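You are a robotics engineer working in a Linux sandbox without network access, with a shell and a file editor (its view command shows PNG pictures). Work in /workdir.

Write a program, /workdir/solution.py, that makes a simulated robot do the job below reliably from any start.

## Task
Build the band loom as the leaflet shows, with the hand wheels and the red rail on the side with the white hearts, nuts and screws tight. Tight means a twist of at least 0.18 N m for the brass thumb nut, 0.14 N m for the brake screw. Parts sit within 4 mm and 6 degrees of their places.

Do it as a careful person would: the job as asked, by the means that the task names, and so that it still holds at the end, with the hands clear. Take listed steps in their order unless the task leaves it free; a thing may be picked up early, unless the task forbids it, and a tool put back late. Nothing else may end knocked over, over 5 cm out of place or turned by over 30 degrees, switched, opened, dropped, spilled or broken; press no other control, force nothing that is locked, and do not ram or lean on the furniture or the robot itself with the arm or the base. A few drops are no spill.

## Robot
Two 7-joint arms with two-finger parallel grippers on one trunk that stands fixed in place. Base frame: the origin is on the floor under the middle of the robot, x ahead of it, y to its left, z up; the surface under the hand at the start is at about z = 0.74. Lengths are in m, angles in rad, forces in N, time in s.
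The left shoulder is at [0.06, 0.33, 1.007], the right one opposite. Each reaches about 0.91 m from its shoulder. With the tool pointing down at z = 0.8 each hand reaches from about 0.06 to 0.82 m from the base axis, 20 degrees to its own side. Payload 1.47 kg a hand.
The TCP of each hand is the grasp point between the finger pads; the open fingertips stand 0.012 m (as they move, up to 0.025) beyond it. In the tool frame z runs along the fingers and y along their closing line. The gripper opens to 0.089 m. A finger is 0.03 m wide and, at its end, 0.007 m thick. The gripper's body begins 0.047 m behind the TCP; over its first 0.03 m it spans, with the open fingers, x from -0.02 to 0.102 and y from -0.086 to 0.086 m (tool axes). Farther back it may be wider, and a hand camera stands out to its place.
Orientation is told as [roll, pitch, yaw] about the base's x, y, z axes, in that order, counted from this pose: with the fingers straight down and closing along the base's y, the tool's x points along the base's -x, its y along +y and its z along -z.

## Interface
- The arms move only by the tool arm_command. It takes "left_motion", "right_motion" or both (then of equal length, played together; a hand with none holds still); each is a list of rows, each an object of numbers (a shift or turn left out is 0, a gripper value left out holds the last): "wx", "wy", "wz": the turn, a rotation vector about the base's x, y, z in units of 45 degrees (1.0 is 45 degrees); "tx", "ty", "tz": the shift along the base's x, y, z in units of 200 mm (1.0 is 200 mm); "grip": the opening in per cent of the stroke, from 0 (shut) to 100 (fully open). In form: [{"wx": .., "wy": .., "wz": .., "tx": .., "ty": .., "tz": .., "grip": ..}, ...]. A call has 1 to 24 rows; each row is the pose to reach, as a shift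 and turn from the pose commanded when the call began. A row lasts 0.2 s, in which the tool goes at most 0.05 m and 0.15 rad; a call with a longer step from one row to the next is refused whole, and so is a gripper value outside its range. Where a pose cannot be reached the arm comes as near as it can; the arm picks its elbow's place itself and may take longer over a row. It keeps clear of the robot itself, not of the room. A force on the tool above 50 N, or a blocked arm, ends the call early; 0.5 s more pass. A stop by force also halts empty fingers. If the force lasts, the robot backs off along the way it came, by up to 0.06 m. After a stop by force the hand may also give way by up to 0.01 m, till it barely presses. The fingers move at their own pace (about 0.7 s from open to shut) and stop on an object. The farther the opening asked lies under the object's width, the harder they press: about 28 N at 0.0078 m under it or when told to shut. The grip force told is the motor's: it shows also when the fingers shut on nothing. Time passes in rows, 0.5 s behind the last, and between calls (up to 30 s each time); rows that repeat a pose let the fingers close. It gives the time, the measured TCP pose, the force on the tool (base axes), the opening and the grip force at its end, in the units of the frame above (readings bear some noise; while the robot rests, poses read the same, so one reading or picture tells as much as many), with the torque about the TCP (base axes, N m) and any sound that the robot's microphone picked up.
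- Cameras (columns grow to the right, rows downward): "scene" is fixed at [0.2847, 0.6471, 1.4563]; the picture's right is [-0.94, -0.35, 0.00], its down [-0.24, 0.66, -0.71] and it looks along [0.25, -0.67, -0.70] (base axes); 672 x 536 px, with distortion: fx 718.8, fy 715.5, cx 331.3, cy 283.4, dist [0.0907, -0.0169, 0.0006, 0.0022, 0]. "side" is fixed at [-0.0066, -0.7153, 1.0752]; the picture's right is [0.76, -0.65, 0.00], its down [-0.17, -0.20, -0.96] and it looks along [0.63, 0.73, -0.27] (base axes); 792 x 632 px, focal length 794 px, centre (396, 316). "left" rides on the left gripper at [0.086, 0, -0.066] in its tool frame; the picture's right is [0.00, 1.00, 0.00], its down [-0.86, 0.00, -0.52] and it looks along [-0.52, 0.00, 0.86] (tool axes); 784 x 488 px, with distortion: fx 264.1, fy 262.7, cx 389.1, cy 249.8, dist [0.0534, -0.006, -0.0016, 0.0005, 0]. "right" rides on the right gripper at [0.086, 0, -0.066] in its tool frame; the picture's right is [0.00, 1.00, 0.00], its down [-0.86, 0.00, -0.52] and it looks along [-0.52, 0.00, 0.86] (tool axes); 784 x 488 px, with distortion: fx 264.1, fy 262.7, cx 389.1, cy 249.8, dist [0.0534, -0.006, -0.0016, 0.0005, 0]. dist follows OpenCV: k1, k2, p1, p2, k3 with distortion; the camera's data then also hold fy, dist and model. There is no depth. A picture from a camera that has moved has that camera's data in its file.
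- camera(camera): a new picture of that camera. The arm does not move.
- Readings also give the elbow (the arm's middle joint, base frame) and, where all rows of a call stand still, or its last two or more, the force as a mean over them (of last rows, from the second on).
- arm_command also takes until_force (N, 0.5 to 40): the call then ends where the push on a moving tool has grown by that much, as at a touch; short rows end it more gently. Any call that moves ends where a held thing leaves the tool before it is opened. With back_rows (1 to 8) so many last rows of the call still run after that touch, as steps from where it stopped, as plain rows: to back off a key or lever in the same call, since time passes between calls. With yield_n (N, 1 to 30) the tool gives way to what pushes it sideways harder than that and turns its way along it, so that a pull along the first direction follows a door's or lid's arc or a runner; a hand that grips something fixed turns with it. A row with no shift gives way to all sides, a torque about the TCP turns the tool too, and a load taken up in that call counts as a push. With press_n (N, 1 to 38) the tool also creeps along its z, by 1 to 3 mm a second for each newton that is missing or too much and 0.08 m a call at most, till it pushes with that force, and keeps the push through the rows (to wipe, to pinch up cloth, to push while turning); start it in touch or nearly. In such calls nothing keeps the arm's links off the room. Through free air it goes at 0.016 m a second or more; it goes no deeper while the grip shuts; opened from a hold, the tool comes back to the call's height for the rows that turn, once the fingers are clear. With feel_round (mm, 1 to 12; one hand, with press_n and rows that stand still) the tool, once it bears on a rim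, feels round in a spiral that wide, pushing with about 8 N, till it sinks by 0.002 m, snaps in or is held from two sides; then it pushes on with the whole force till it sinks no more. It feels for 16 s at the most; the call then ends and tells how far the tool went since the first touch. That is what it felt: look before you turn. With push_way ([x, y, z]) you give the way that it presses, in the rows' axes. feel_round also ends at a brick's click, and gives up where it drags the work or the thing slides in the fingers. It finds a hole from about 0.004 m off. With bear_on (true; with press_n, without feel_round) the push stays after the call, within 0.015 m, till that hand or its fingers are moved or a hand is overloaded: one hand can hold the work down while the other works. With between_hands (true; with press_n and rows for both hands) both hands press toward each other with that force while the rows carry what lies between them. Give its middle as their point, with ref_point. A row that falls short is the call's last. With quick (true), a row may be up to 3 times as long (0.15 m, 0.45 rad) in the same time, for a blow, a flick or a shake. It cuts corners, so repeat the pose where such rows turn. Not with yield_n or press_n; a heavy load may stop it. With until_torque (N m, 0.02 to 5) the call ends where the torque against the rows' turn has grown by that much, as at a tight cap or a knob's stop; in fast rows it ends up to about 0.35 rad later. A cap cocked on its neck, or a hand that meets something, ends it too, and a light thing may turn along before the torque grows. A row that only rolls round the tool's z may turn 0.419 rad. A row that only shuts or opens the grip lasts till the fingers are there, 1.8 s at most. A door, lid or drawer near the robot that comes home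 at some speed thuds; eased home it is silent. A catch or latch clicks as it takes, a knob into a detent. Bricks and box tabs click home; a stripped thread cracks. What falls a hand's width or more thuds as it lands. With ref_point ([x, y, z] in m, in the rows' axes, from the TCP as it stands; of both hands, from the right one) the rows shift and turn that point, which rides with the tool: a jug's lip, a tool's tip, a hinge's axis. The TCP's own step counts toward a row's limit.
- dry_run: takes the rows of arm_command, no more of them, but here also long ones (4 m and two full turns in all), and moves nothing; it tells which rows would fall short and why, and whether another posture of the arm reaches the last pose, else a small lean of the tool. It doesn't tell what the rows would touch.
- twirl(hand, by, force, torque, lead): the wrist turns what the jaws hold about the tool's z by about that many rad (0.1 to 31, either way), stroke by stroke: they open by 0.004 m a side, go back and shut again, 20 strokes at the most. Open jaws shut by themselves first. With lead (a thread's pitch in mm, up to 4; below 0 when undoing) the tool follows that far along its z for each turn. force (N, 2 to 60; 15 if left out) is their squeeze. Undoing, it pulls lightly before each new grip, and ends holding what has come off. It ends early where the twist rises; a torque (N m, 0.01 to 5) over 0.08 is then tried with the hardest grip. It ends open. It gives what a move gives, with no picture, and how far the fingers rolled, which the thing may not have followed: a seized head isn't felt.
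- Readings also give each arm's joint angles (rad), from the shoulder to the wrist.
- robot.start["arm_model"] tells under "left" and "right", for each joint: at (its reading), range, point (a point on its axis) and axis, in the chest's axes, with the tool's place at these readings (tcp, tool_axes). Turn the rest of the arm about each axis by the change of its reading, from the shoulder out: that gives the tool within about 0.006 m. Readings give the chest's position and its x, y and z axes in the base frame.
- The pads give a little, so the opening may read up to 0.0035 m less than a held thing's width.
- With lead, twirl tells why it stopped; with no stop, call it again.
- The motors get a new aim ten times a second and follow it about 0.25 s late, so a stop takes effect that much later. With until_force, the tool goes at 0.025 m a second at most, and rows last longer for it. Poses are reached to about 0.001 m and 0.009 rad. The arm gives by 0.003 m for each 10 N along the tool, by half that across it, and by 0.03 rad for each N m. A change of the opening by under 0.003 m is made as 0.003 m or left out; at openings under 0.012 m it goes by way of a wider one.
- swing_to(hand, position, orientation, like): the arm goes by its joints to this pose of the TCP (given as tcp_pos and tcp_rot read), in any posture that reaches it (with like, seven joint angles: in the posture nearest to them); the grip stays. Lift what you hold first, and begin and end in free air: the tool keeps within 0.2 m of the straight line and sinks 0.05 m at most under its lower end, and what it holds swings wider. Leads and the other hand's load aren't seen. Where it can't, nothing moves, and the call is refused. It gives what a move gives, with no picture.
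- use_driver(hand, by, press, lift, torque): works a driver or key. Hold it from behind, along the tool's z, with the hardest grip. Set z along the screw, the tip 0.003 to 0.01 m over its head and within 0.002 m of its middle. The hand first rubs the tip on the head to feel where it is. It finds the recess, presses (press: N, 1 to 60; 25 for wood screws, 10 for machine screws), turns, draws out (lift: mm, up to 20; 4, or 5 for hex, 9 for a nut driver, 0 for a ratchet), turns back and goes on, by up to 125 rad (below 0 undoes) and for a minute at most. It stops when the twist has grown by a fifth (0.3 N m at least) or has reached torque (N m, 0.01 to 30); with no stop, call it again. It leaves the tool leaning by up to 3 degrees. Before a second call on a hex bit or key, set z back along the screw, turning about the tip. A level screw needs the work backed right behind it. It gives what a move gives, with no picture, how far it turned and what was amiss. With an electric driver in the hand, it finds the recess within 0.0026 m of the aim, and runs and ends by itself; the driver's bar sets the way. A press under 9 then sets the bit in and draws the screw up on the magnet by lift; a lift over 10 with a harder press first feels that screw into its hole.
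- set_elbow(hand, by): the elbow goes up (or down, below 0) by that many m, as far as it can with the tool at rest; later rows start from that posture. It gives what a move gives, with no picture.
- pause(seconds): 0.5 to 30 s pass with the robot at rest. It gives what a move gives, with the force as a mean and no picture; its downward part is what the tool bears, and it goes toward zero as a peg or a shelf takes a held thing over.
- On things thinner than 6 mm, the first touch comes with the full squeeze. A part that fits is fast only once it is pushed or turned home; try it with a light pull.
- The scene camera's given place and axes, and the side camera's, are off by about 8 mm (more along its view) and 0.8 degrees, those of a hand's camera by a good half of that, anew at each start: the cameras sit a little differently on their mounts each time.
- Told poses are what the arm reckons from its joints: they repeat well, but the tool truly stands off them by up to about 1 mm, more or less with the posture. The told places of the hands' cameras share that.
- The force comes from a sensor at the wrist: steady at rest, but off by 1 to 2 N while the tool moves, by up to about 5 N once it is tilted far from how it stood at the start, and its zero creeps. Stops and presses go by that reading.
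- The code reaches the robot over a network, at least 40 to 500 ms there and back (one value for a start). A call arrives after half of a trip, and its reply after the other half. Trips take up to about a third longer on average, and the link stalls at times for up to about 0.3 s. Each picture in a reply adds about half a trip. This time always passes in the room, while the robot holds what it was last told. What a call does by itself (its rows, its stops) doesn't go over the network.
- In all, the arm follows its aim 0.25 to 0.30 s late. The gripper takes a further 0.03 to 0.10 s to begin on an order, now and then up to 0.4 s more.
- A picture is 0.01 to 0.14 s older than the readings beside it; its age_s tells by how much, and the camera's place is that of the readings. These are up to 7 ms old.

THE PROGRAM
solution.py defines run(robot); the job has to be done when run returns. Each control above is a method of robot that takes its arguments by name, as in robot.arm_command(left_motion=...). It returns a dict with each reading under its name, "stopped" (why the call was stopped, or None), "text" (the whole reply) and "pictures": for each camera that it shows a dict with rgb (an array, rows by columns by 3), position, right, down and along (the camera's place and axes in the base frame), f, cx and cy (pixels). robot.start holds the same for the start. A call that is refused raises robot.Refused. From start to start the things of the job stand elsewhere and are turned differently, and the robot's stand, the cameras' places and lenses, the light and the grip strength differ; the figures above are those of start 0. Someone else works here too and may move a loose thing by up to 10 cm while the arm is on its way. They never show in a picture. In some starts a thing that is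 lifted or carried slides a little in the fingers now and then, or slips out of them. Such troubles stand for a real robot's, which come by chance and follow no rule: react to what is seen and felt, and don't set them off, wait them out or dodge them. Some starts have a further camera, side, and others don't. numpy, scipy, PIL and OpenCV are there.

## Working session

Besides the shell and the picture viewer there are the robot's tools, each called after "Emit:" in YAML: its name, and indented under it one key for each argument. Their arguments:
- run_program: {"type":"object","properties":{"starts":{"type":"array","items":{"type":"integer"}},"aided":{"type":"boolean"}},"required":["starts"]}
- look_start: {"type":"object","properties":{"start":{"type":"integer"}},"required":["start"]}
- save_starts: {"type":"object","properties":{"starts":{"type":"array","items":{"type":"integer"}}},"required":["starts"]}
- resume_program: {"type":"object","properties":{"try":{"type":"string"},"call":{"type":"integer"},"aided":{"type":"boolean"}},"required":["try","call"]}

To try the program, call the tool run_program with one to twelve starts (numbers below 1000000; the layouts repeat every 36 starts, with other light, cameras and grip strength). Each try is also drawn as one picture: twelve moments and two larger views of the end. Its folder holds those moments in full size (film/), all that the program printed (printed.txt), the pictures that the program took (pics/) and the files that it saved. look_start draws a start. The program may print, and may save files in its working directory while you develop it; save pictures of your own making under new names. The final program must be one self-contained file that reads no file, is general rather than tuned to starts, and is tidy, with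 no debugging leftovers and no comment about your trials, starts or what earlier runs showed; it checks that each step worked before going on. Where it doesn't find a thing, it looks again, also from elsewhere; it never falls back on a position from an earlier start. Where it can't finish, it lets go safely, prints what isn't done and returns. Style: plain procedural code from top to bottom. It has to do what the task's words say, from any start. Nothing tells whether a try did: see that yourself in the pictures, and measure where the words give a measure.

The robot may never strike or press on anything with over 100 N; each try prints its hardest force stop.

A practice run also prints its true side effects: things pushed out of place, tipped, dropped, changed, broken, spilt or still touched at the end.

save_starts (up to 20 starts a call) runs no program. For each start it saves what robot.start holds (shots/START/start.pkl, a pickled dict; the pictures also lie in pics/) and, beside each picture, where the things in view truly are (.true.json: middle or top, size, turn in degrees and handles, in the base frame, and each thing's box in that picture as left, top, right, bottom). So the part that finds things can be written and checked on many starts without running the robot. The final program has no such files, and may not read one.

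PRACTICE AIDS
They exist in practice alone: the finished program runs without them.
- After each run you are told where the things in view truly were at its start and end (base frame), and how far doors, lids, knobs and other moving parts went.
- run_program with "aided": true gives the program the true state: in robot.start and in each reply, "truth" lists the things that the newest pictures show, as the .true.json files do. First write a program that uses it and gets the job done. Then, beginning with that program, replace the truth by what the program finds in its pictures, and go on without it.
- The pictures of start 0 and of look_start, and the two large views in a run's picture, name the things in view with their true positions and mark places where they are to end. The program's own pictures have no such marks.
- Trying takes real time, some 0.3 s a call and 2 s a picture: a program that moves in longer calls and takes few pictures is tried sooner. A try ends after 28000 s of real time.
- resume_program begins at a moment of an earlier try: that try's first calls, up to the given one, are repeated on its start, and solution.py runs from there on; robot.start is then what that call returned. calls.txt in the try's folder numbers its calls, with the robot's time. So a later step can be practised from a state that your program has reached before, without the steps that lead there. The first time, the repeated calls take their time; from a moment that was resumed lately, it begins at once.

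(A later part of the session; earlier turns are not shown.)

```bash
cd /workdir; cat src/h_handle.py src/i_task.py; cat dev/lib.py dev/rec.py dev/ed.py dev/whole.py
```

```text
# ---------------------------------------------------------------- keeping track

def occupant(seat):
    """The part that sits in a seat, or on its thread."""
    if seat["on"]["pose"] is not None:
        goal = spot_pose(seat)
        for thing in every(seat["kind"]):
            x, y, z = thing["pose"][:3, 3] - goal[:3, 3]
            z -= np.clip(z, -THREAD * bool(seat["torque"]), 0)
            angle = angles_to(S["models"][seat["kind"]], thing["pose"][:3, :3], goal[None, :3, :3])[0]
            if length(np.array([x, y, z])) < 3.5 * MM and angle < 5.5:
                return thing
    return None


def loose(kind):
    seated = [occupant(seat) for seat in S["seats"]]
    return [thing for thing in every(kind) if not any(thing is part for part in seated)]


def shift_loom(T):
    """Gives the base a new pose, and with it the parts in their seats."""
    base = every("base")[0]
    change = levelled(T, BASE_Z) @ inverse(base["pose"])
    for thing in [base] + [part for part in map(occupant, S["seats"]) if part]:
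        thing["pose"] = change @ thing["pose"]


def refit(thing, views, others):
    """Fits a resting thing anew in close views; gives how well and how fully it shows there, and its pose."""
    kind = thing["kind"]
    flat = laid_flat(S["models"][kind], thing["pose"])
    give = 0.002 if flat is not None and length(step_between(flat, thing["pose"])[3:]) < 0.02 else 0.02
    T = fit_pose(kind, thing["pose"], views, others, (6, 4, 3, 2, 1.5, 1.5), (0.002, 0.002, give / 20, give, give, 0.05))
    return *agreement(kind, T, views, others), T


def lose(thing):
    thing.update(last=thing["pose"], pose=None)


def check_round(views):
    """Makes sure that the things near by are where they were."""
    missing = []
    for thing in known():
        near = [view for view in views if length(view["camera"][:3, 3] - thing["pose"][:3, 3]) < 0.3]
        if near and thing["kind"] not in ("mat", "leaflet", "base"):
            score, count, _ = refit(thing, near, known([thing]))
            log("   round", thing["kind"], round(score, 2), round(count, 2)) if count > 0.5 and score < 0.45 else None
            if count > 0.5 and score < 0.28 - 0.14 * thing.get("doubts", 0):
                missing.append(thing)
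    for thing in missing:
        lose(thing)
    if missing:
        raise Trouble(f"the {missing[0]['kind']} does not show where it was")


def find_again(thing):
    """Looks for a thing at its last place, then round it, then everywhere."""
    last = thing["last"][:3, 3].copy()
    last[2] = min(last[2], ground_under(last) + 0.04)
    views = look_closer(last, 3, 0.2 + S["models"][thing["kind"]]["size"] / 3)
    find([thing], views, last, 0.012, 0.5 - 0.05 * thing.get("doubts", 0), True)
    if thing["pose"] is None and not seek([thing], views, last, 0.14):
        if thing["kind"] not in GRIPS:
            S["things"] = [other for other in S["things"] if other is not thing]
            return
        seek_everywhere([thing], views, 1)
    stayed = length(thing["pose"][:3, 3] - thing["last"][:3, 3]) < 4 * MM
    thing.update(doubts=thing.get("doubts", 0) + 1 if stayed else 0, views=None)
    log("found again", thing["kind"], desc(thing["pose"]), round(thing["merit"], 2), stayed)


def check_loom():
    """Looks at the loom from several sides, follows it if it was moved, and checks its parts."""
    base = every("base")[0]
    views = look_closer(on_base(0, 0, 20), 3, 0.24)
    score, _, T = refit(base, views, known([base]))
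    log("loom", round(score, 2), (step_between(base["pose"], T) * 1000).round(1))
    if score < 0.5:
        things, S["things"] = S["things"], [thing for thing in S["things"] if thing["kind"] == "mat"]
        fits = [c for c in candidates("base", views, base["pose"][:3, 3], 0.13, False, 2) if c["merit"] > 0.25]
        S["things"] = things
        if fits:
            T = aligned(S["models"]["base"], base["pose"], max(fits, key=lambda c: c["merit"])["pose"])
    shift_loom(T)
    check_round(views)


# ---------------------------------------------------------------- picking up and setting down

def reach_in(hand, tool):
    """Goes the last stretch along the fingers; tells whether they got there without meeting anything."""
    rows = [backed(tool, d * MM) for d in (10, 7.5, 5, 2.5, 0)]
    stopped = move(hand, backed(tool, 0.04), rest=1) or move(hand, rows, until_force=4)
    return not stopped or length(step_between(tool, tool_pose(hand))[:3]) < 3 * MM


def back_off(hand, gap):
    grip(hand, gap)
    move(hand, backed(tool_pose(hand), APPROACH), pace=0.4, rest=1)


def pick_up(way):
    """Looks at the part from close by, grips it and lifts it."""
    hand, thing, gap = way["hand"], way["thing"], way["width"] + way["play"]
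    travel(hand, backed(way["take"], APPROACH), gap)
    view = take_view(hand)
    score, _, T = refit(thing, [view], known([thing]))
    step = step_between(thing["pose"], T)
    log("pick", thing["kind"], round(score, 2), (step * 1000).round(1), desc(T))
    if score < 0.48 - 0.12 * thing.get("doubts", 0) or length(step[:3]) > 5 * MM * (1 + thing.get("doubts", 0)):
        lose(thing)
        raise Trouble(f"the {thing['kind']} does not show where it was")
    tool, thing["pose"] = T @ inverse(thing["pose"]) @ way["take"], T
    check_round([view])
    depth, reached = depth_of(thing), reach_in(hand, tool)
    if reached:
        grip(hand, 0)
    lose(thing)
    if not reached or abs(finger_gap(hand) + 0.5 * MM - way["width"]) > 3 * MM:
        S["failed"].append((hand, way["take"]))
        back_off(hand, gap)
        raise Trouble(f"the {thing['kind']} was not gripped as planned")
    off = apply(inverse(tool_pose(hand)), tool[:3, 3]) * [1, 0, 1]
    thing.update(in_hand=pose(off) @ inverse(way["grip"]), width=finger_gap(hand), doubts=0)
    S["held"][hand] = thing
    if move(hand, shifted(tool_pose(hand), Z * (depth + HOVER)), pace=0.3):
        raise Trouble(f"the {thing['kind']} could not be lifted")


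def see_in_hand(hand, view):
    """Measures how the part sits between the fingers, where it may have slid; tells how well it shows."""
    thing, tool, others = S["held"][hand], view["tool"], known()
    kind, start, view = thing["kind"], view["tool"] @ thing["in_hand"], dict(view, gap=view["gap"] + 3 * MM)
    model, level = S["models"][kind], unit(np.cross(tool[:3, 1], Z))
    axes = np.stack([level, tool[:3, 1], np.cross(level, tool[:3, 1])], 1)
    pad = pose(apply(tool, Z * (tip_reach(thing["width"]) - 6 * MM)), axes)
    expected = len(shown_edges(model, start, view, others))

    def support(T):
        return agreement(kind, T, [view], others)[0] * min(len(shown_edges(model, T, view, others)) / max(expected, 1), 1)

    def worth(T):
        step = np.abs(step_between(np.eye(4), inverse(pad) @ T @ inverse(start) @ pad))
        return support(T) - 0.08 - step @ [12, 0, 4, 0, 0.35, 0]

    best = fit_pose(kind, start, [view], others, (3, 2, 2), (15e-5, 6e-4, 15e-5, 0.003, 0.002, 0.003), axes)
    guesses = [pad @ pose(np.array([aside, 0, 0]) * MM + drop * MM * -axes[2], turn(Y, angle)) @ inverse(pad) @ start
               for drop in (-3, 0, 3, 6, 10, 15) for aside in (0,) for angle in (0, -6, 6, -13, 13, -22, 22)]
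    fits = [fit_pose(kind, T, [view], others, (6, 4, 3, 2), (7e-4, 6e-4, 0.004, 0.003, 0.04, 0.003), axes) for T in guesses]
    slid = max(fits, key=worth)
    log("in hand", round(support(best), 2), (step_between(thing["in_hand"], inverse(tool) @ best) * 1000).round(1), "slid?", round(worth(slid), 2), (step_between(start, slid) * 1000).round(1))
    best = slid if worth(slid) > support(best) else best
    if support(best) > 0.3:
        thing["in_hand"] = inverse(tool) @ best
    return support(best)


def line_up(way):
    """Holds the part over its spot and measures both in one picture; gives the tool pose that seats it."""
    hand, thing, spot, under = way["hand"], way["thing"], way["spot"], way["spot"]["on"]
    model, goal, tool = S["models"][thing["kind"]], spot_pose(spot), way["put"]
    for _ in range(4):
        tool = aligned(model, tool @ thing["in_hand"], goal) @ inverse(thing["in_hand"])
        if length(step_between(tool, way["put"]) * np.repeat([1, 0.05], 3)) > 5 * MM and np.isinf(efforts(
                tool[None], way["width"] + PLAY / 2, spot["depth"], obstacles())[HANDS.index(hand), 0]):
            raise Trouble(f"the {thing['kind']} has slid too far in the fingers")
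        travel(hand, shifted(tool, Z * (spot["depth"] + HOVER)))
        view = take_view(hand)
        see_in_hand(hand, view)
        if under["kind"] != "mat":
            score, _, T = refit(under, [view], known([under]) + [dict(thing, pose=view["tool"] @ thing["in_hand"])])
            log("ref", round(score, 2), (step_between(under["pose"], T) * 1000).round(1))
            if score < 0.3:
                raise Trouble(f"the {under['kind']} does not show where it was")
            if under["kind"] == "base":
                shift_loom(T)
            goal = T @ spot["at"]
        better = aligned(model, tool @ thing["in_hand"], goal) @ inverse(thing["in_hand"])
        step = step_between(tool, better)
        if length(step[:3]) < 4 * MM and length(step[3:]) < 0.07:
            return better
    raise Trouble(f"the {thing['kind']} could not be lined up")


def sink(hand, height):
    """Lowers the tool gently till it bears, to a height at the most."""
    start = tool_pose(hand)
    drops = np.arange(2 * MM, start[2, 3] - height + 2 * MM, 2 * MM)
    return move(hand, shifted(start, -np.outer(drops, Z)), until_force=4) if len(drops) else None


def lower(hand, tool, depth):
    """Lowers the part, feeling for the way in where it meets a rim; tells whether it bears at its place."""
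    move(hand, shifted(tool, Z * (depth + 4 * MM)), rest=1)
    for width in (3, 3, 5) if depth else (0,):
        sink(hand, tool[2, 3] - (4 * MM if depth else 15 * MM))
        log("left", round((tool_pose(hand)[2, 3] - tool[2, 3]) * 1000, 1))
        if width and tool_pose(hand)[2, 3] > tool[2, 3] + 2 * MM:
            move(hand, tool_pose(hand), rest=2, press_n=10, feel_round=width, push_way=[0, 0, -1])
            log("felt", (step_between(tool, tool_pose(hand)) * 1000).round(1))
        if tool_pose(hand)[2, 3] < tool[2, 3] + 2.5 * MM:
            return True
    return False


def let_go(hand, gap):
    thing = S["held"][hand]
    thing["pose"], S["held"][hand] = tool_pose(hand) @ thing["in_hand"], None
    back_off(hand, gap)


def set_down(way):
    """Sets the held part in its spot, lets go, and sees that it stays there."""
    hand, thing, spot = way["hand"], way["thing"], way["spot"]
    for _ in range(3):
        tool = line_up(way)
        if lower(hand, tool, spot["depth"]) or not spot["depth"]:
            break
        move(hand, shifted(tool_pose(hand), Z * (tool[2, 3] + spot["depth"] + HOVER - tool_pose(hand)[2, 3])), pace=0.2)
    else:
        raise Trouble(f"the {thing['kind']} did not go in")
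    let_go(hand, way["width"] + way["play"])
    thing["pose"] = aligned(S["models"][thing["kind"]], thing["pose"], spot_pose(spot))
    view = take_view(hand)
    score, _, T = refit(thing, [view], known([thing]))
    step = step_between(thing["pose"], T)
    log("placed", round(score, 2), (step * 1000).round(1))
    if score < 0.4 or length(step[:3]) > 3 * MM or length(step[3:]) > 0.08:
        lose(thing)
        raise Trouble(f"the {thing['kind']} does not show where it was put")
    if spot["on"]["kind"] == "mat" or "rail" in thing["kind"]:
        thing["pose"] = T
    check_round([view])


def put_aside(hand):
    """Sets the held part down on the mat or back in its holder; failing that, on what is under it."""
    thing, mat, around = S["held"][hand], every("mat")[0], obstacles()
    see_in_hand(hand, take_view(hand))
    grips = dict(tools=inverse(thing["in_hand"])[None], widths=np.array([thing["width"]]))
    spots = stopovers(thing, around)
    if thing["kind"] in HOLDERS and any(length(holder["pose"][:2, 3] - thing["last"][:2, 3]) < 0.01
                                        for holder in every(HOLDERS[thing["kind"]])):
        spots.append(make_spot(mat, inverse(mat["pose"]) @ thing["last"], 0.018))
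    ways = []
    for spot in spots:
        costs, tools = (a[HANDS.index(hand), 0] for a in holds(thing["kind"], spot, around, grips, np.array([True]), PLAY / 2))
        ways.append(dict(cost=costs + 3 * length(tools[:3, 3] - tool_pose(hand)[:3, 3]) - 100 * spot["depth"], hand=hand,
                         thing=thing, spot=spot, put=tools, width=thing["width"], play=PLAY / 2))
    ways.sort(key=lambda way: way["cost"])
    for way in [way for way in ways if way["cost"] < 99][:2]:
        try:
            return set_down(way)
        except Trouble:
            if not S["held"][hand]:
                raise
    if ways:
        travel(hand, pose([*spot_pose(ways[0]["spot"])[:2, 3], max(tool_pose(hand)[2, 3], 0.87)], tool_pose(hand)[:3, :3]))
    sink(hand, TABLE_Z)
    let_go(hand, thing["width"] + PLAY)
    lose(thing)


def fasten(seat):
    """Grips a nut or screw that stands on its thread from above, and turns it till it is tight."""
    thing, home = occupant(seat), shifted(spot_pose(seat), -THREAD * Z)
    radius, underside = S["models"][thing["kind"]]["drums"][0, :2]
    gap = 2 * radius + PLAY
    tools = pose(home[:3, 3] + Z * (underside + 2 * MM + tip_reach(2 * radius)), turn(Z, np.arange(0, 360, 15)) @ TOOL_AT_ZERO)
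    costs = efforts(tools, gap, HOVER, obstacles([thing]))
    k, g = np.unravel_index(np.argmin(costs), costs.shape)
    hand, tool = HANDS[k], tools[g]
    if np.isinf(costs[k, g]):
        raise Blocked(f"the {thing['kind']} can't be reached from above")
    travel(hand, backed(tool, APPROACH), gap)
    start = on_thread(seat, thing, take_view(hand))
    tool = shifted(tool, (start[:3, 3] - home[:3, 3]) * [1, 1, 0])
    stopped = None if reach_in(hand, backed(tool, max(start[2, 3] - home[2, 3], 0))) else "the fingers met something"
    for _ in range(0 if stopped else 5):
        stopped = command("twirl", hand=hand, by=16, lead=PITCH / MM, torque=seat["torque"])["stopped"]
        if stopped:
            break
        if tool_pose(hand)[2, 3] < tool[2, 3] + 1 * MM:
            move(hand, backed(tool_pose(hand), 2.5 * MM))
    back_off(hand, gap)
    end = on_thread(seat, thing, take_view(hand))
    if "torque" not in str(stopped) or end[2, 3] > home[2, 3] + 3 * MM:
        raise Trouble(f"the {thing['kind']} is not tight: {stopped}")
    seat["tight"] = True


def on_thread(seat, thing, view):
    """Measures where a nut or screw stands on its thread."""
    under, kind = seat["on"], thing["kind"]
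    score, _, T = refit(under, [view], known([under]))
    axis, others = (T if score > 0.4 else under["pose"]) @ seat["at"], known([thing])
    fits = [fit_pose(kind, shifted(axis, -drop * Z), [view], others, (4, 3, 2, 1.5, 1.5), (4e-4, 4e-4, 0.004, 0.01, 0.01, 1e-4))
            for drop in np.arange(-THREAD / 2, 1.1 * THREAD, THREAD / 2)]
    score, T = max(((agreement(kind, T, [view], others)[0], T) for T in fits), key=lambda fit: fit[0])
    log("on thread", round(score, 2), (step_between(axis, T) * 1000).round(1), desc(T))
    thing["pose"] = pose([*spot_pose(seat)[:2, 3], T[2, 3]], axis[:3, :3])
    if score < 0.35 - 0.1 * thing.get("doubts", 0):
        lose(thing)
        raise Trouble(f"the {kind} does not show on its thread")
    return T


# ---------------------------------------------------------------- the loom

def seats():
    """The leaflet's steps 2 to 9: where each part goes, how far it slides in, and the twist that makes it tight."""
    base, rail = every("base")[0], every("red rail")[0]
    along, across = turn(Z, 90), turn(Y, 90)
    rows = [("notched post", base, (x, y, 18), along, 16, 0) for y in (-110, 110) for x in (68, -68)]
    rows += [("grooved post", base, (x, 0, 18), turn(Z, -90 * np.sign(x)), 105, 0) for x in (59, -59)]
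    rows += [("warp beam", base, (0, 110, 38), across, 20, 0), ("cloth beam", base, (0, -110, 38), across, 20, 0)]
    rows += [("red rail", base, (-68, 0, 55), along, 37, 0), ("blue rail", base, (68, 0, 55), along, 37, 0)]
    rows += [("washer", base, (x, 0, 68), along, 25, 0) for x in (68, -68)]
    rows += [("nut", base, (x, 0, 85), along, 11, 0.26) for x in (68, -68)]
    rows += [("screw", rail, (x, 0, 11), along, 14, 0.2) for x in (110, -110)]
    rows += [("heddle", base, (0, 0, 45), along, 53, 0)]
    return [make_spot(on, pose(np.array(at) * MM, R), depth * MM, kind=kind, torque=torque, tight=not torque, mishaps=0)
            for kind, on, at, R, depth, torque in rows]


def undone():
    return [seat for seat in S["seats"] if not (occupant(seat) and seat["tight"])]


def recover():
    """Empties the hands and finds what is missing."""
    for hand in HANDS:
        if S["held"][hand]:
            check_loom()
            put_aside(hand)
    for thing in lost(S["things"]):
        find_again(thing)


def work_on(seat):
    """Makes one move toward a seat: tightens its part, brings one to it, or sets one down for a better grip."""
    if occupant(seat):
        return fasten(seat)
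    way = plan(loose(seat["kind"]), seat)
    log("PLAN", seat["kind"], way["hand"], round(way["cost"], 1), "final" if way["spot"] is seat else "stop")
    end = way["take"]
    try:
        pick_up(way)
        end = way["put"]
        set_down(way)
    except Trouble as trouble:
        if isinstance(trouble, Blocked) or S["held"][way["hand"]]:
            S["failed"].append((way["hand"], end))
        raise


def build():
    """Takes the leaflet's steps in their order, and after a mishap goes on from how things then stand."""
    for _ in range(120):
        try:
            recover()
            if not undone():
                check_loom()
                return
            checkpoint(undone()[0]["kind"])
            work_on(undone()[0])
        except (Trouble, S["robot"].Refused) as trouble:
            print("Trying again:", trouble)
            log("TROUBLE", trouble)
            seat = (undone() or S["seats"][-1:])[0]
            seat["mishaps"] += 1
            if seat["mishaps"] > 9:
                raise
    raise Trouble("there were too many moves")


def clear_hands():
    """Sets down what is still held, and takes both hands away from the work."""
    for hand in HANDS:
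        for step in (put_aside, let_down, park):
            try:
                if S["held"][hand] or step is park:
                    step(hand)
            except (Trouble, S["robot"].Refused) as trouble:
                print("While clearing the hands:", trouble)


def let_down(hand):
    sink(hand, TABLE_Z)
    let_go(hand, S["held"][hand]["width"] + PLAY)


def park(hand):
    if length(tool_pose(hand)[:3, 3] - park_pose(hand)[:3, 3]) > 0.02:
        cross(hand, park_pose(hand), None, 0)


def run(robot):
    try:
        set_up(robot)
        find_parts(look_round())
        S["seats"] = seats()
        build()
    except (Trouble, robot.Refused) as trouble:
        print("Giving up:", trouble)
    clear_hands()
    left = [seat["kind"] for seat in undone()] if S["seats"] else ["all parts"]
    print("Not done: " + ", ".join(left) if left else "The loom is built.")
"""dev: load the src modules into one namespace"""
import glob,sys,pickle,time,numpy as np,cv2
sys.path.insert(0,'/workdir/dev')
for _f in sorted(glob.glob('/workdir/src/*.py')):
    exec(compile(open(_f).read(),_f,'exec'),globals())
from viz import sheet
np.set_printoptions(precision=4,suppress=True,linewidth=170)
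def offline(start=0):
    st=pickle.load(open(f'/workdir/shots/{start}/start.pkl','rb'))
    S.update(reading=st,arms=st['arm_model'],chest=np.array(st['chest position']),things=[],seats=[],failed=[],held={h:None for h in HANDS},mount={h:np.eye(4) for h in HANDS},zero={h:np.zeros(7) for h in HANDS})
    if 'models' not in S: S['models']={k:make_model(v) for k,v in SHAPES.items()}
    return st
def old_views(path,he=None):
    out=[]
    for p in pickle.load(open(path,'rb')):
        h=p['cam']
        if h not in HANDS: continue
        S['reading']=p['reading']
        if he is not None:
            e=np.load(he); S['mount'][h]=pose(e[3:],Rotation.from_rotvec(e[:3]).as_matrix().T)
        out.append(make_view(p,h,tool_pose(h),finger_gap(h)))
    return out
def overlay(view,things,sc=1,crop=None,others=(),size=None,pad=15):
    im=np.clip(view['rgb'],0,255).astype(np.uint8); lo=np.zeros(2,int)
    H,W=im.shape[:2]
    if crop is not None:
        m=S['models'][crop['kind']]; uv=project(view,apply(crop['pose'],m['edges'][:,:3]))[0]
        lo=np.clip(uv.min(0)-pad,0,[W-10,H-10]).astype(int); hi=np.clip(uv.max(0)+pad,lo+10,[W,H]).astype(int)
        im=im[lo[1]:hi[1],lo[0]:hi[0]]
        if size: sc=size/max(im.shape[:2])
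    im=np.ascontiguousarray(cv2.resize(im,None,fx=sc,fy=sc,interpolation=cv2.INTER_CUBIC))
    for t in things:
        if t['pose'] is None: continue
        e=shown_edges(S['models'][t['kind']],t['pose'],view,[o for o in others if o is not t and o['pose'] is not None])
        if not len(e): continue
        for q in (project(view,apply(t['pose'],e[:,:3]))[0]-lo+0.5)*sc-0.5:
            cv2.circle(im,(int(round(q[0])),int(round(q[1]))),1 if sc>1.1 else 0,(255,0,255),-1)
    return im
def desc(T):
    return f"{(T[:3,3]*1000).round(1).tolist()} yaw {np.degrees(np.arctan2(T[1,0],T[0,0])):.1f} tilt {np.degrees(np.arccos(np.clip(T[2,2],-1,1))):.1f}"
def load(run):
    d=pickle.load(open(glob.glob(f'/workdir/runs/{run}*/rec.pkl')[0],'rb')); S['mount']=d['mount']; S['zero']=d['zero']; S['things']=d['things']; return d
def rview(r):
    p=dict(r['picture']); p['rgb']=cv2.imdecode(p['rgb'],1); return make_view(p,r['hand'],r['tool'],r['levers'],r['gap'])
from truth import truth
NAMES={'wooden washer':'washer','brake rail':'red rail','plain rail':'blue rail','rigid heddle':'heddle','brass thumb nut':'nut','brake screw':'screw'}
def true_list(s): return [dict(t,kind=NAMES.get(t['name'],t['name'])) for t in truth(s%36)]
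SURV=['007_start0','007_start5']+[f'008_start{s}' for s in (2,3,6,8,9,12,16,19,21,30)]
def load(run):
    d=pickle.load(open(f'/workdir/runs/{run}/rec.pkl','rb')); S['mount']=d['mount']; S['zero']=d['zero']; S['things']=d['things']; return d
def records(run):
    out=[]
    with open(glob.glob(f'/workdir/runs/{run}/rec.bin')[0],'rb') as f:
        while True:
            try: out.append(pickle.load(f))
            except EOFError: return out
def at(r):
    S['mount']=r['mount']; S['zero']=r['zero']; S['things']=r['things']; return rview(r)
def runs(prefix): 
    import os
    return sorted(os.path.basename(p) for p in glob.glob('/workdir/runs/'+prefix+'*'))
_records=records
def records(run):
    R=_records(run)
    if run.startswith('012'):
        c=pickle.load(open('/workdir/dev/cal012.pkl','rb'))[run]
        for r in R:
            r['mount'],r['zero']=c['mount'],c['zero']
            for t in r['things']:
                if t['kind']=='base' and t['pose'] is not None: t['pose']=levelled(t['pose'],BASE_Z)
    return R
def surveyed(R): return next(i for i,r in enumerate(R) if sum(t['kind']=='screw' and t['pose'] is not None for t in r['things'])==2)
"""dev: logging and recording around the src modules"""
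import lib,pickle,time,traceback,numpy as np,cv2,resource
from lib import S,desc
T0=time.time(); NP=[0]; TRUTH=[None]
def log(*a):
    with open('log.txt','a') as f: print(f"[{time.time()-T0:4.0f} {S['reading']['time'] if 'reading' in S else 0:4.0f}]",*a,file=f)
lib.log=log
_cmd=lib.command; NC=[0]
def command(control,**k):
    try: r=_cmd(control,**k)
    except Exception as e: log('REFUSED',control,str(e)[:300]); raise
    NC[0]+=1
    if control=='camera':
        h=k['camera']; p=dict(r['pictures'][h]); p['rgb']=cv2.imencode('.png',p['rgb'])[1]; TRUTH[0]=r.get('truth')
        with open('rec.bin','ab') as f: pickle.dump(dict(picture=p,hand=h,tool=lib.joint_state(h)[0],levers=lib.joint_state(h)[1],gap=lib.finger_gap(h),truth=r.get('truth'),call=NC[0],mount=dict(S['mount']),zero=dict(S['zero']),things=[dict(kind=t['kind'],pose=t['pose']) for t in S['things']],held=S['held'][h] and dict(kind=S['held'][h]['kind'],in_hand=S['held'][h]['in_hand'],width=S['held'][h]['width'])),f)
        log(f'#{NC[0]} picture {NP[0]}',h); NP[0]+=1
    else:
        h=k.get('hand') or ('left' if 'left_motion' in k else 'right')
        o={a:b for a,b in k.items() if a not in('hand','left_motion','right_motion','position','orientation','like','push_way')}
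        log(f"#{NC[0]} {control[:5]} {h[0]} n={len(k.get(h+'_motion',[]))} {o or ''} p={np.round(np.array(r[h+'_tcp_pos'])*1000,1).tolist()} r={np.round(np.degrees(r[h+'_tcp_rot'])).astype(int).tolist()} F={r[h+'_contact_force']} gap={r[h+'_finger_gap']*1000:.1f} q357={np.round(r[h+'_joint angles'],1)[[2,4,6]].tolist()} {(r['stopped'] or '').replace('the force on the tool changed by as much as was asked; the commanded pose now lies on the row','touch').split(chr(39)+'s line')[0]}")
        extra=[l for l in r['text'].split('\n') if l and not l.startswith(('left_','right_','chest','time','left joints','right joints','stopped','truth'))]
        if extra: log('    ',extra)
    return r
lib.command=command
lib.desc=desc
def checkpoint(tag=''):
    pickle.dump({k:v for k,v in S.items() if k not in('robot','models')},open(f'state{NC[0]}.pkl','wb')); log(f'=== checkpoint {NC[0]} {tag} {resource.getrusage(0).ru_maxrss>>10}MB cpu {time.process_time():.0f}')
    if NC[0] and not S.get('listed'):
        S['listed']=1
        for t in S['things']: log('  have',t['kind'],desc(t['pose']),round(t.get('merit',0),2))
lib.checkpoint=checkpoint
def restore(robot,path):
    S.update(pickle.load(open(path,'rb'))); S['robot']=robot; S['reading']=robot.start
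    S['models']={k:lib.make_model(v) for k,v in lib.SHAPES.items()}; NC[0]=int(path.split('state')[-1][:-4])
def show_truth(kinds=None):
    for t in (TRUTH[0] or []):
        k=lib.NAMES.get(t['name'],t['name'])
        if kinds is None or k in kinds: log('   truth',k,t['centre'],t.get('yaw'),t.get('tilt'))
def guarded(f,*a):
    try: f(*a)
    except Exception: print(traceback.format_exc()[-900:]); log(traceback.format_exc())
    log('END')
def sub(f,a,b,n=1):
    f=f if f.startswith('/') else '/workdir/'+f
    s=open(f).read(); assert s.count(a)>=1,(f,a); open(f,'w').write(s.replace(a,b) if n==0 else s.replace(a,b,n))
def put(f,name,text):
    """replace a whole top-level function"""
    import re
    f='/workdir/'+f; s=open(f).read(); m=re.search(r'^def '+name+r'\(.*?(?=^def |^# ---|\Z)',s,re.S|re.M); assert m,name
    end=m.end()==len(s)
    open(f,'w').write((s[:m.start()]+(text.strip('\n')+('\n' if end else '\n\n\n') if text else '')+s[m.end():]).rstrip('\n')+'\n')
import sys; sys.path.insert(0,'/workdir/dev')
import lib,rec
def run(robot): rec.guarded(lib.run,robot)
```

```bash
cd /workdir; ls runs; ls dev; ls start0/pics; cat dev/h1.sh dev/h1.py dev/evall.sh dev/fl.sh dev/s3.py
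```

```text
003_start0
004_start0
005_start0
006_start9
007_start0
007_start5
008_start12
008_start16
008_start19
008_start2
008_start21
008_start3
008_start30
008_start6
008_start8
008_start9
009_start0
010_start0
011_start0
012_start36
012_start37
012_start38
012_start39
012_start41
012_start45
012_start48
012_start52
012_start55
012_start57
012_start66
__pycache__
c1.py
c2.py
c3.py
c4.py
cal012.pkl
col.py
dims.py
ed.py
ev.py
ev2.py
evall.sh
ex.py
fl.sh
h1.py
h1.sh
he0r.npy
he9l.npy
lib.py
m1.py
m2.py
m3.py
m4.py
m5.py
m6.py
meas.py
mem.py
o1.txt
o2.txt
p1.py
p2.py
par.sh
r1.py
rec.py
recal.py
s1.py
s2.py
s3.py
src_012
t1.py
t10.py
t11.py
t2.py
t3.py
t4.py
t5.py
t6.py
t7.py
t8.py
t9.py
th0.pkl
truth.py
v1.py
v2.py
v3.py
v4.py
v5.py
v6.py
viz.py
w1.py
w2.py
w3.py
w4.py
w5.py
whole.py
000_left.json
000_left.png
000_right.json
000_right.png
000_scene.json
000_scene.png
000_side.json
000_side.png
cd /workdir; export OMP_NUM_THREADS=1; (python3 dev/h1.py 0 >/tmp/a0 & python3 dev/h1.py 1 >/tmp/a1; wait); cat /tmp/a0 /tmp/a1
python3 - <<'E'
import pickle,numpy as np
np.set_printoptions(precision=2,suppress=True,linewidth=170)
o=sum((pickle.load(open(f'/tmp/h{i}.pkl','rb')) for i in (0,1)),[])
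for k in sorted({a[0] for a in o}):
    r=[a for a in o if a[0]==k]; e=np.abs(np.array([a[3] for a in r]))
    print(f"{k:13}",len(r),'score',np.percentile([a[1] for a in r],[0,50]),'bias',np.median([a[5] for a in r],0),'err50',np.median(e[:,0],0),'err90',np.percentile(e[:,0],90,0),'turned',np.median(e[:,1],0),np.percentile(e[:,1],90,0),'s',round(np.mean([a[4] for a in r]),1))
E
"""in-hand test: first picture of each grasp, as is and with made-up slides"""
import sys; sys.path.insert(0,'/workdir/dev')
from lib import *
import lib
offline(); lib.log=lambda *a:None
rng=np.random.default_rng(int(sys.argv[1])); out=[]
for run in runs('012')[int(sys.argv[1])::2]:
    R=records(run); prev=None
    for i,r in enumerate(R):
        first=r['held'] and not prev; prev=r['held']
        if not first: continue
        v=at(r); h=r['hand']; k=r['held']['kind']; m=S['models'][k]; P=v['tool']@r['held']['in_hand']; c=apply(P,(m['low']+m['high'])/2)
        ts=[np.array(t['centre'])-c for t in r['truth'] if NAMES.get(t['name'],t['name'])==k]
        d=min(ts,key=length)*1000 if ts else np.full(3,99)
        if (length(d)>12 and k!='screw'): continue
        S['held'][h]=t=dict(r['held']); t0=time.time(); s=see_in_hand(h,v); dt=time.time()-t0; Q=v['tool']@t['in_hand']; st=step_between(P,Q)*1000
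        if length(st[:3])>1.2 or length(st[3:])>15 or length(d)>2.6 and length(d)<20 or s<0.5: print(run[9:],i,k,'score',round(s,2),'step',st.round(1),'true',d.round(1))
        errs=[]
        for n in range(2):
            y=v['tool'][:3,1]; lev=unit(np.cross(y,Z)); up=np.cross(lev,y); up*=np.sign(up[2])
            pad=pose(apply(v['tool'],Z*(tip_reach(t['width'])-6*MM)))
            drop,side,ang=rng.uniform(2,9),rng.normal(0,0.7),rng.normal(0,1.5 if n==0 else 8)
            W=pad@pose((drop*up+side*lev)*MM,turn(y,ang))@inverse(pad)@Q
            S['held'][h]=u=dict(t,in_hand=inverse(v['tool'])@W); see_in_hand(h,v); e=step_between(Q,v['tool']@u['in_hand'])
            tip=e[:3]+np.cross(e[3:],-Z*lowest(m,Q[:3,:3]))
            errs.append([tip@lev*1000,tip@up*1000,np.degrees(e[3:]@y)])
        out.append((k,s,st,errs,dt,(inverse(v['tool'])@Q-r['held']['in_hand'])[:3,3]*1000))
pickle.dump(out,open(f'/tmp/h{sys.argv[1]}.pkl','wb'))
cd /workdir/dev; export OMP_NUM_THREADS=1; (python3 ev.py 0 1 2 3 4 5 > /tmp/e1.txt 2>&1 & python3 ev.py 6 7 8 9 10 11 > /tmp/e2.txt 2>&1; wait); cat /tmp/e1.txt /tmp/e2.txt
#!/bin/bash
grep -v "^\[.*\] #\|have\|checkpoint\|^\[.*\]      \[" /workdir/runs/$1/log.txt | cut -c7-170
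"""first-attempt insertions"""
import re,glob,sys,numpy as np
from scipy.spatial.transform import Rotation
np.set_printoptions(precision=1,suppress=True,linewidth=170)
num=lambda s:np.array([float(x) for x in re.findall(r'-?\d+\.?\d*',s)])
rows=[]
for f in sorted(glob.glob('/workdir/runs/'+sys.argv[1]+'*/log.txt')):
    L=open(f).read().split('\n'); cur=None
    for l in L:
        t=l[12:]
        m=re.search(r'PLAN (.*) (left|right) .* (final|stop)',l)
        if m: cur=dict(run=f.split('start')[1].split('/')[0],kind=m[1],hand=m[2],inh=[],ok=m[3]=='final'); rows.append(cur); continue
        if cur is None: continue
        if 'TROUBLE' in l and 'left' not in cur: cur['ok']=False
        m=re.search(r'in hand (\S+) \[(.*?)\] slid\? (\S+)',l)
        if m and 'left' not in cur:
            cur['inh'].append(num(m[2]))
            if float(m[3])>float(m[1])+0.115: cur['ok']=False
        m=re.search(r' r=\[(.*?)\] F=\[(.*?)\] gap=(\S+)',l)
        if m and 'left' not in cur: cur['r']=num(m[1]); cur['gap']=float(m[3])
        m=re.search(r'\] left (\S+)$',l)
        if m and 'left' not in cur: cur['left']=float(m[1]); cur['t']=num(l[:12])[1]
        m=re.search(r'felt \[(.*?)\]',l)
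        if m and 'felt' not in cur: cur['felt']=num(m[1]); cur['dt']=num(l[:12])[1]-cur['t']
for c in sorted([c for c in rows if c['ok'] and 'left' in c],key=lambda c:(c['kind'],round(c['gap']/3),c['r'][1])):
    R=Rotation.from_euler('xyz',c['r'],degrees=True).as_matrix()@np.diag([-1,1,-1]); y=R[:,1]; x=np.cross(y,[0,0,-1])
    f=c.get('felt')
    if len(sys.argv)>2 and f is None: continue
    print(c['run'],c['kind'][:7],c['hand'][0],c['gap'],c['r'][:2].astype(int),sum(c['inh'])[[0,1,2,4]],'left',c['left'],'' if f is None else f"felt {np.array([f[:3]@x,f[:3]@y,f[2]])} {c['dt']:.0f}s")
```

View /workdir/start0/pics/000_scene.png

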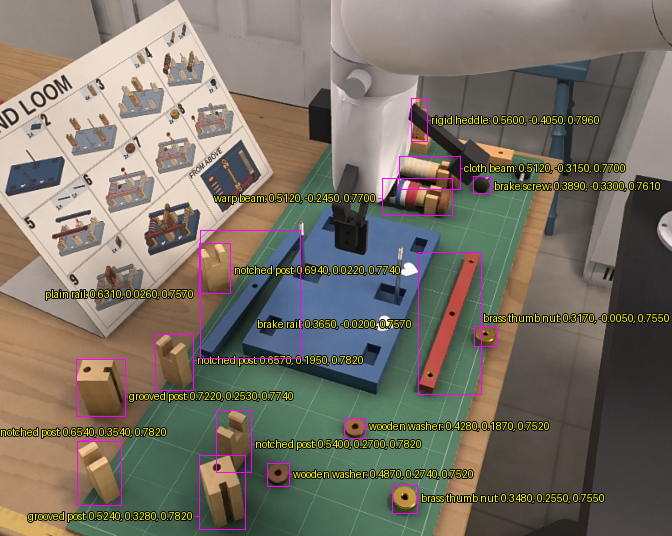

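```bash
cd /workdir; python3 dev/s3.py 012 | cut -c1-150
```

```text
66 blue ra l 17.9 [ 0 -1] [ 0.1  0.5 -1.2 13.2] left 15.1 felt [-0.2 -1.8 -1.6] 5s
36 blue ra r 18.0 [0 0] [-0.3  0.6  0.5  2. ] left 15.2 felt [-2.  -0.7 -1. ] 6s
37 blue ra r 18.0 [0 0] [ -0.6   0.3  -0.3 -12.2] left 14.8 felt [-1.1 -0.9 -2. ] 18s
45 blue ra l 18.0 [0 0] [-0.2 -0.3  0.1 -4.7] left -0.6 
39 blue ra r 17.8 [ 0 16] [  0.3  -0.3  -0.2 -17.6] left -0.8 
36 cloth b r 29.1 [0 0] [ 0.1  0.4 -0.2  1.6] left -0.3 
37 cloth b r 29.1 [0 0] [ 0.1 -0.1 -0.6  0.8] left 0.4 
39 cloth b r 29.0 [0 0] [-0.1  0.  -0.7  5.7] left 0.3 
45 cloth b r 29.2 [0 0] [ 0.   0.  -0.1  5.9] left -0.2 
66 cloth b r 29.1 [0 0] [ 0.7  0.6  0.1 -6. ] left -0.3 
45 grooved r 32.0 [  0 -45] [ 0.   0.3 -0.3  9.6] left -0.3 
45 grooved l 32.0 [ 0 -1] [-0.5  0.6  2.4 11.2] left 13.6 felt [-2.7 -1.3 -0.5] 13s
36 grooved l 32.0 [0 0] [-0.2  0.1  0.2 -5.1] left -0.4 
36 grooved l 32.0 [0 0] [-0.4 -0.1  1.1 -7.6] left 0.2 
37 grooved l 32.1 [1 0] [-2.   0.5  0.2  3.9] left -0.4 
38 grooved r 32.1 [0 0] [ 0.   0.   0.3 -1.8] left 15.4 felt [-3.6  7.8 14.5] 13s
38 grooved r 32.1 [1 0] [-0.7 -0.4  0.1 -6.2] left 15.6 felt [-3.2  6.9 14.7] 9s
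38 grooved r 32.1 [0 0] [-0.5 -0.1  0.5 -6.2] left 83.2 felt [-1.8 -0.5 14.8] 8s
38 grooved l 32.1 [1 0] [-0.5  0.6  0.4 -4.9] left 15.3 felt [ 0.4 -0.4 -0.9] 7s
39 grooved l 31.8 [0 0] [-0.6 -0.5 -0.2  2.7] left 14.7 felt [-2.8  4.5 -1. ] 18s
39 grooved l 31.8 [0 0] [-1.  -0.3  0.4  3.6] left 102.5 felt [-2.6  0.9 23. ] 9s
66 grooved l 32.0 [0 0] [-0.2 -0.5 -0.1  0.1] left -0.5 
66 grooved l 32.0 [0 0] [  0.   -0.1   0.1 -10.9] left -0.6 
37 grooved l 32.1 [0 1] [ -0.4   0.2  -0.1 -13.5] left -0.1 
38 grooved l 32.1 [0 1] [-1.6  0.6  0.5 -6.2] left 14.4 felt [-0.7 -0.3 -1. ] 3s
38 grooved l 32.1 [1 1] [-0.7  0.6  0.2 -7.9] left 83.2 felt [-8.9  2.  15.1] 14s
39 grooved l 31.8 [0 1] [-0.2 -0.4  0.  -5.4] left 14.9 felt [-0.4  0.1 -0.3] 4s
36 notched l 18.0 [  0 -45] [ -0.6  -0.6   1.  -10.2] left 15.2 felt [-1.3 -0.2 -1. ] 6s
38 notched l 18.1 [  0 -45] [-0.6  0.5  0.2 -3.6] left 15.2 felt [-1.1  0.1 -0.9] 7s
41 notched l 18.0 [ 1 15] [ 0.8  0.6  0.  -0.6] left -0.8 
55 notched l 18.0 [ 1 15] [1.1 0.3 0.1 0.2] left 13.1 felt [ 1.1  5.4 -1.5] 10s
36 notched l 18.0 [ 1 60] [-0.5  0.5 -0.1 -0.9] left -1.3 
45 notched r 18.0 [ 1 60] [-1.   0.1  0.5  7.8] left -0.3 
45 notched r 32.0 [  0 -45] [ 0.3  0.3  0.7 -9.6] left -0.3 
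66 notched r 32.0 [  0 -45] [-0.5 -0.4  1.  -4.7] left -0.4 
37 notched r 32.1 [  0 -44] [ -0.2  -0.1   0.9 -18.2] left -0.6 
38 notched l 32.1 [  0 -43] [  0.8   0.8   2.1 -24.9] left 15.0 felt [-1.  -0.5 -1.3] 6s
48 notched l 32.0 [ 0 -1] [-0.4  0.5 -0.2 17.2] left 12.3 felt [-2.9 -1.1 -3.2] 18s
48 notched l 32.0 [ 0 -1] [ 0.2  0.2  0.1 13.7] left 13.3 felt [-4.2 -5.7 -2.2] 18s
52 notched l 32.0 [ 0 -1] [-0.8 -0.6  0.1 11.6] left -0.9 
55 notched l 31.9 [ 0 -1] [ 0.5  0.3 -0.4  6.6] left -0.3 
57 notched l 32.0 [ 0 -1] [-0.7 -0.5  0.3 12.1] left 13.7 felt [-7.  -2.6 -0.5] 10s
36 notched l 32.0 [0 0] [-0.3 -0.3 -0.2 -3.7] left -0.3 
37 notched l 32.1 [0 0] [-0.5  0.6  0.3  7.6] left 13.0 felt [-3.3 -0.9 -1.2] 19s
38 notched l 32.1 [0 0] [-0.6  0.8  0.4 -4.9] left -1.0 
52 notched l 32.0 [0 0] [-1.  -0.2 -0.6 -3.2] left 13.6 felt [-4.2 -3.8 -0.4] 19s
55 notched l 31.9 [0 0] [-0.3  0.6 -0.4  4.9] left -0.5 
57 notched l 32.0 [-1  0] [-0.2 -0.2  0.1  5.4] left -0.6 
66 notched l 32.0 [0 0] [-0.6 -0.4  0.1  4.4] left -0.7 
66 notched l 32.0 [0 0] [-0.4 -0.3 -0.3 -0.5] left 13.9 felt [-2.3 -0.5 -2. ] 18s
36 notched l 32.0 [0 1] [  0.   -0.5   2.6 -20.6] left 0.9 
41 notched l 31.9 [0 1] [ -1.1   0.1  -0.6 -17.8] left 14.5 felt [-3.7 -2.2  0.5] 10s
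45 notched l 32.0 [0 1] [ -0.7   0.1  -0.2 -12.7] left 13.8 felt [ 0.3  0.  -0.9] 3s
37 notched l 32.1 [ 1 15] [-0.5  0.7  0.1  2.3] left -0.6 
37 notched l 32.1 [ 0 15] [ 0.4  0.6 -0.2 -0.8] left 13.8 felt [ 0.6 -0.5 -0.8] 3s
41 notched l 31.9 [ 0 15] [-0.5  0.   0.2 -6. ] left 3.4 felt [-1.8  1.5  2.7] 18s
55 notched l 31.9 [ 0 15] [-0.7  1.2 -0.7  8.2] left 14.9 felt [-1.4  0.7 -2.4] 5s
52 notched l 32.0 [ 0 30] [-0.4 -0.2  0.2 -0.1] left 12.2 felt [-0.5  0.2 -1.7] 3s
39 notched l 31.8 [ 0 31] [-0.5 -0.5  0.7 -2.8] left 13.2 felt [-2.3 -1.5 -2.5] 18s
66 notched r 32.0 [ 0 60] [-1.   0.3  0.9  6.6] left -1.3 
37 nut l 26.4 [ 0 -2] [-0.7  0.3  0.6 35.4] left 13.1 felt [-2.1  3.4 11.3] 18s
36 nut l 26.4 [0 0] [-0.4  0.4  0.4 -1.8] left -1.2 
45 nut l 25.9 [0 0] [-1.  -0.1  0.1  0.1] left 12.4 felt [-6.  -5.9 11. ] 11s
45 nut r 25.6 [0 1] [ -0.7   0.   -0.6 -11.6] left 13.7 felt [-2.1  2.2 11.8] 17s
36 red rai l 18.0 [0 0] [ 0.4  0.9 -0.3  8.6] left -0.1 
37 red rai l 18.0 [0 0] [ 0.2  0.9 -0.4 -2. ] left 0.1 
39 red rai r 17.8 [0 0] [ 0.2 -0.5 -0.1 -7. ] left -0.8 
45 red rai l 18.0 [0 0] [ 0.2 -0.4  0.2 -5.7] left -0.8 
66 red rai r 17.9 [0 0] [ 0.2 -0.1 -0.9 -7.2] left -0.1 
36 screw l 25.2 [0 0] [-0.8  0.2 -0.5  6.1] left -5.8 
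66 screw l 25.6 [  0 -43] [  0.5   0.5   0.  -46.8] left 13.7 felt [-0.4 -0.  12. ] 17s
36 screw l 27.6 [ 0 45] [ 0.4  0.5  0.1 -3.7] left -1.6 
36 warp be r 39.2 [0 0] [ 0.2 -0.1  0.9 -3.2] left -1.1 
37 warp be r 39.3 [0 0] [-0.5 -0.1  0.1 -6.2] left -0.6 
39 warp be r 38.8 [0 0] [ 0.3  0.2 -0.2 -0.9] left -0.2 
45 warp be r 39.2 [0 0] [-0.2 -0.4  0.  -5.7] left -0.6 
66 warp be l 39.2 [0 0] [ 0.  -0.4 -0.3 -6.1] left -0.3 
36 washer r 23.6 [ 0 -2] [-0.6  0.3 -0.2 30.9] left 21.9 felt [-0.   0.5 -2.2] 4s
37 washer r 23.7 [ 0 -2] [-0.6  0.  -0.6 32.9] left 2.6 felt [-1.5 -1.2 -0.9] 8s
39 washer l 24.1 [ 0 -2] [-1.  -0.3 -0.9 25.5] left 0.1 
39 washer l 23.4 [ 0 -2] [-1.3 -0.1 -1.1 26. ] left 0.6 
36 washer l 23.2 [ 0 -1] [-0.3  0.3 -0.3 19.7] left -0.2 
37 washer l 23.1 [ 0 -1] [ 0.   0.4 -0.1 16.6] left -0.3 
45 washer l 23.9 [ 0 -1] [-0.8 -0.2 -0.4 19.2] left 2.3 felt [ 0.   2.2 -0.6] 8s
45 washer l 23.9 [ 0 -1] [-0.5 -0.3 -0.3 25.2] left -0.4 
66 washer l 24.0 [ 0 -1] [-0.9  0.2 -0.8 11.2] left 2.5 felt [-1.8 -0.4 -3.4] 8s
66 washer l 22.7 [0 0] [-1.2  0.1 -0.7  1.3] left 0.6 
```

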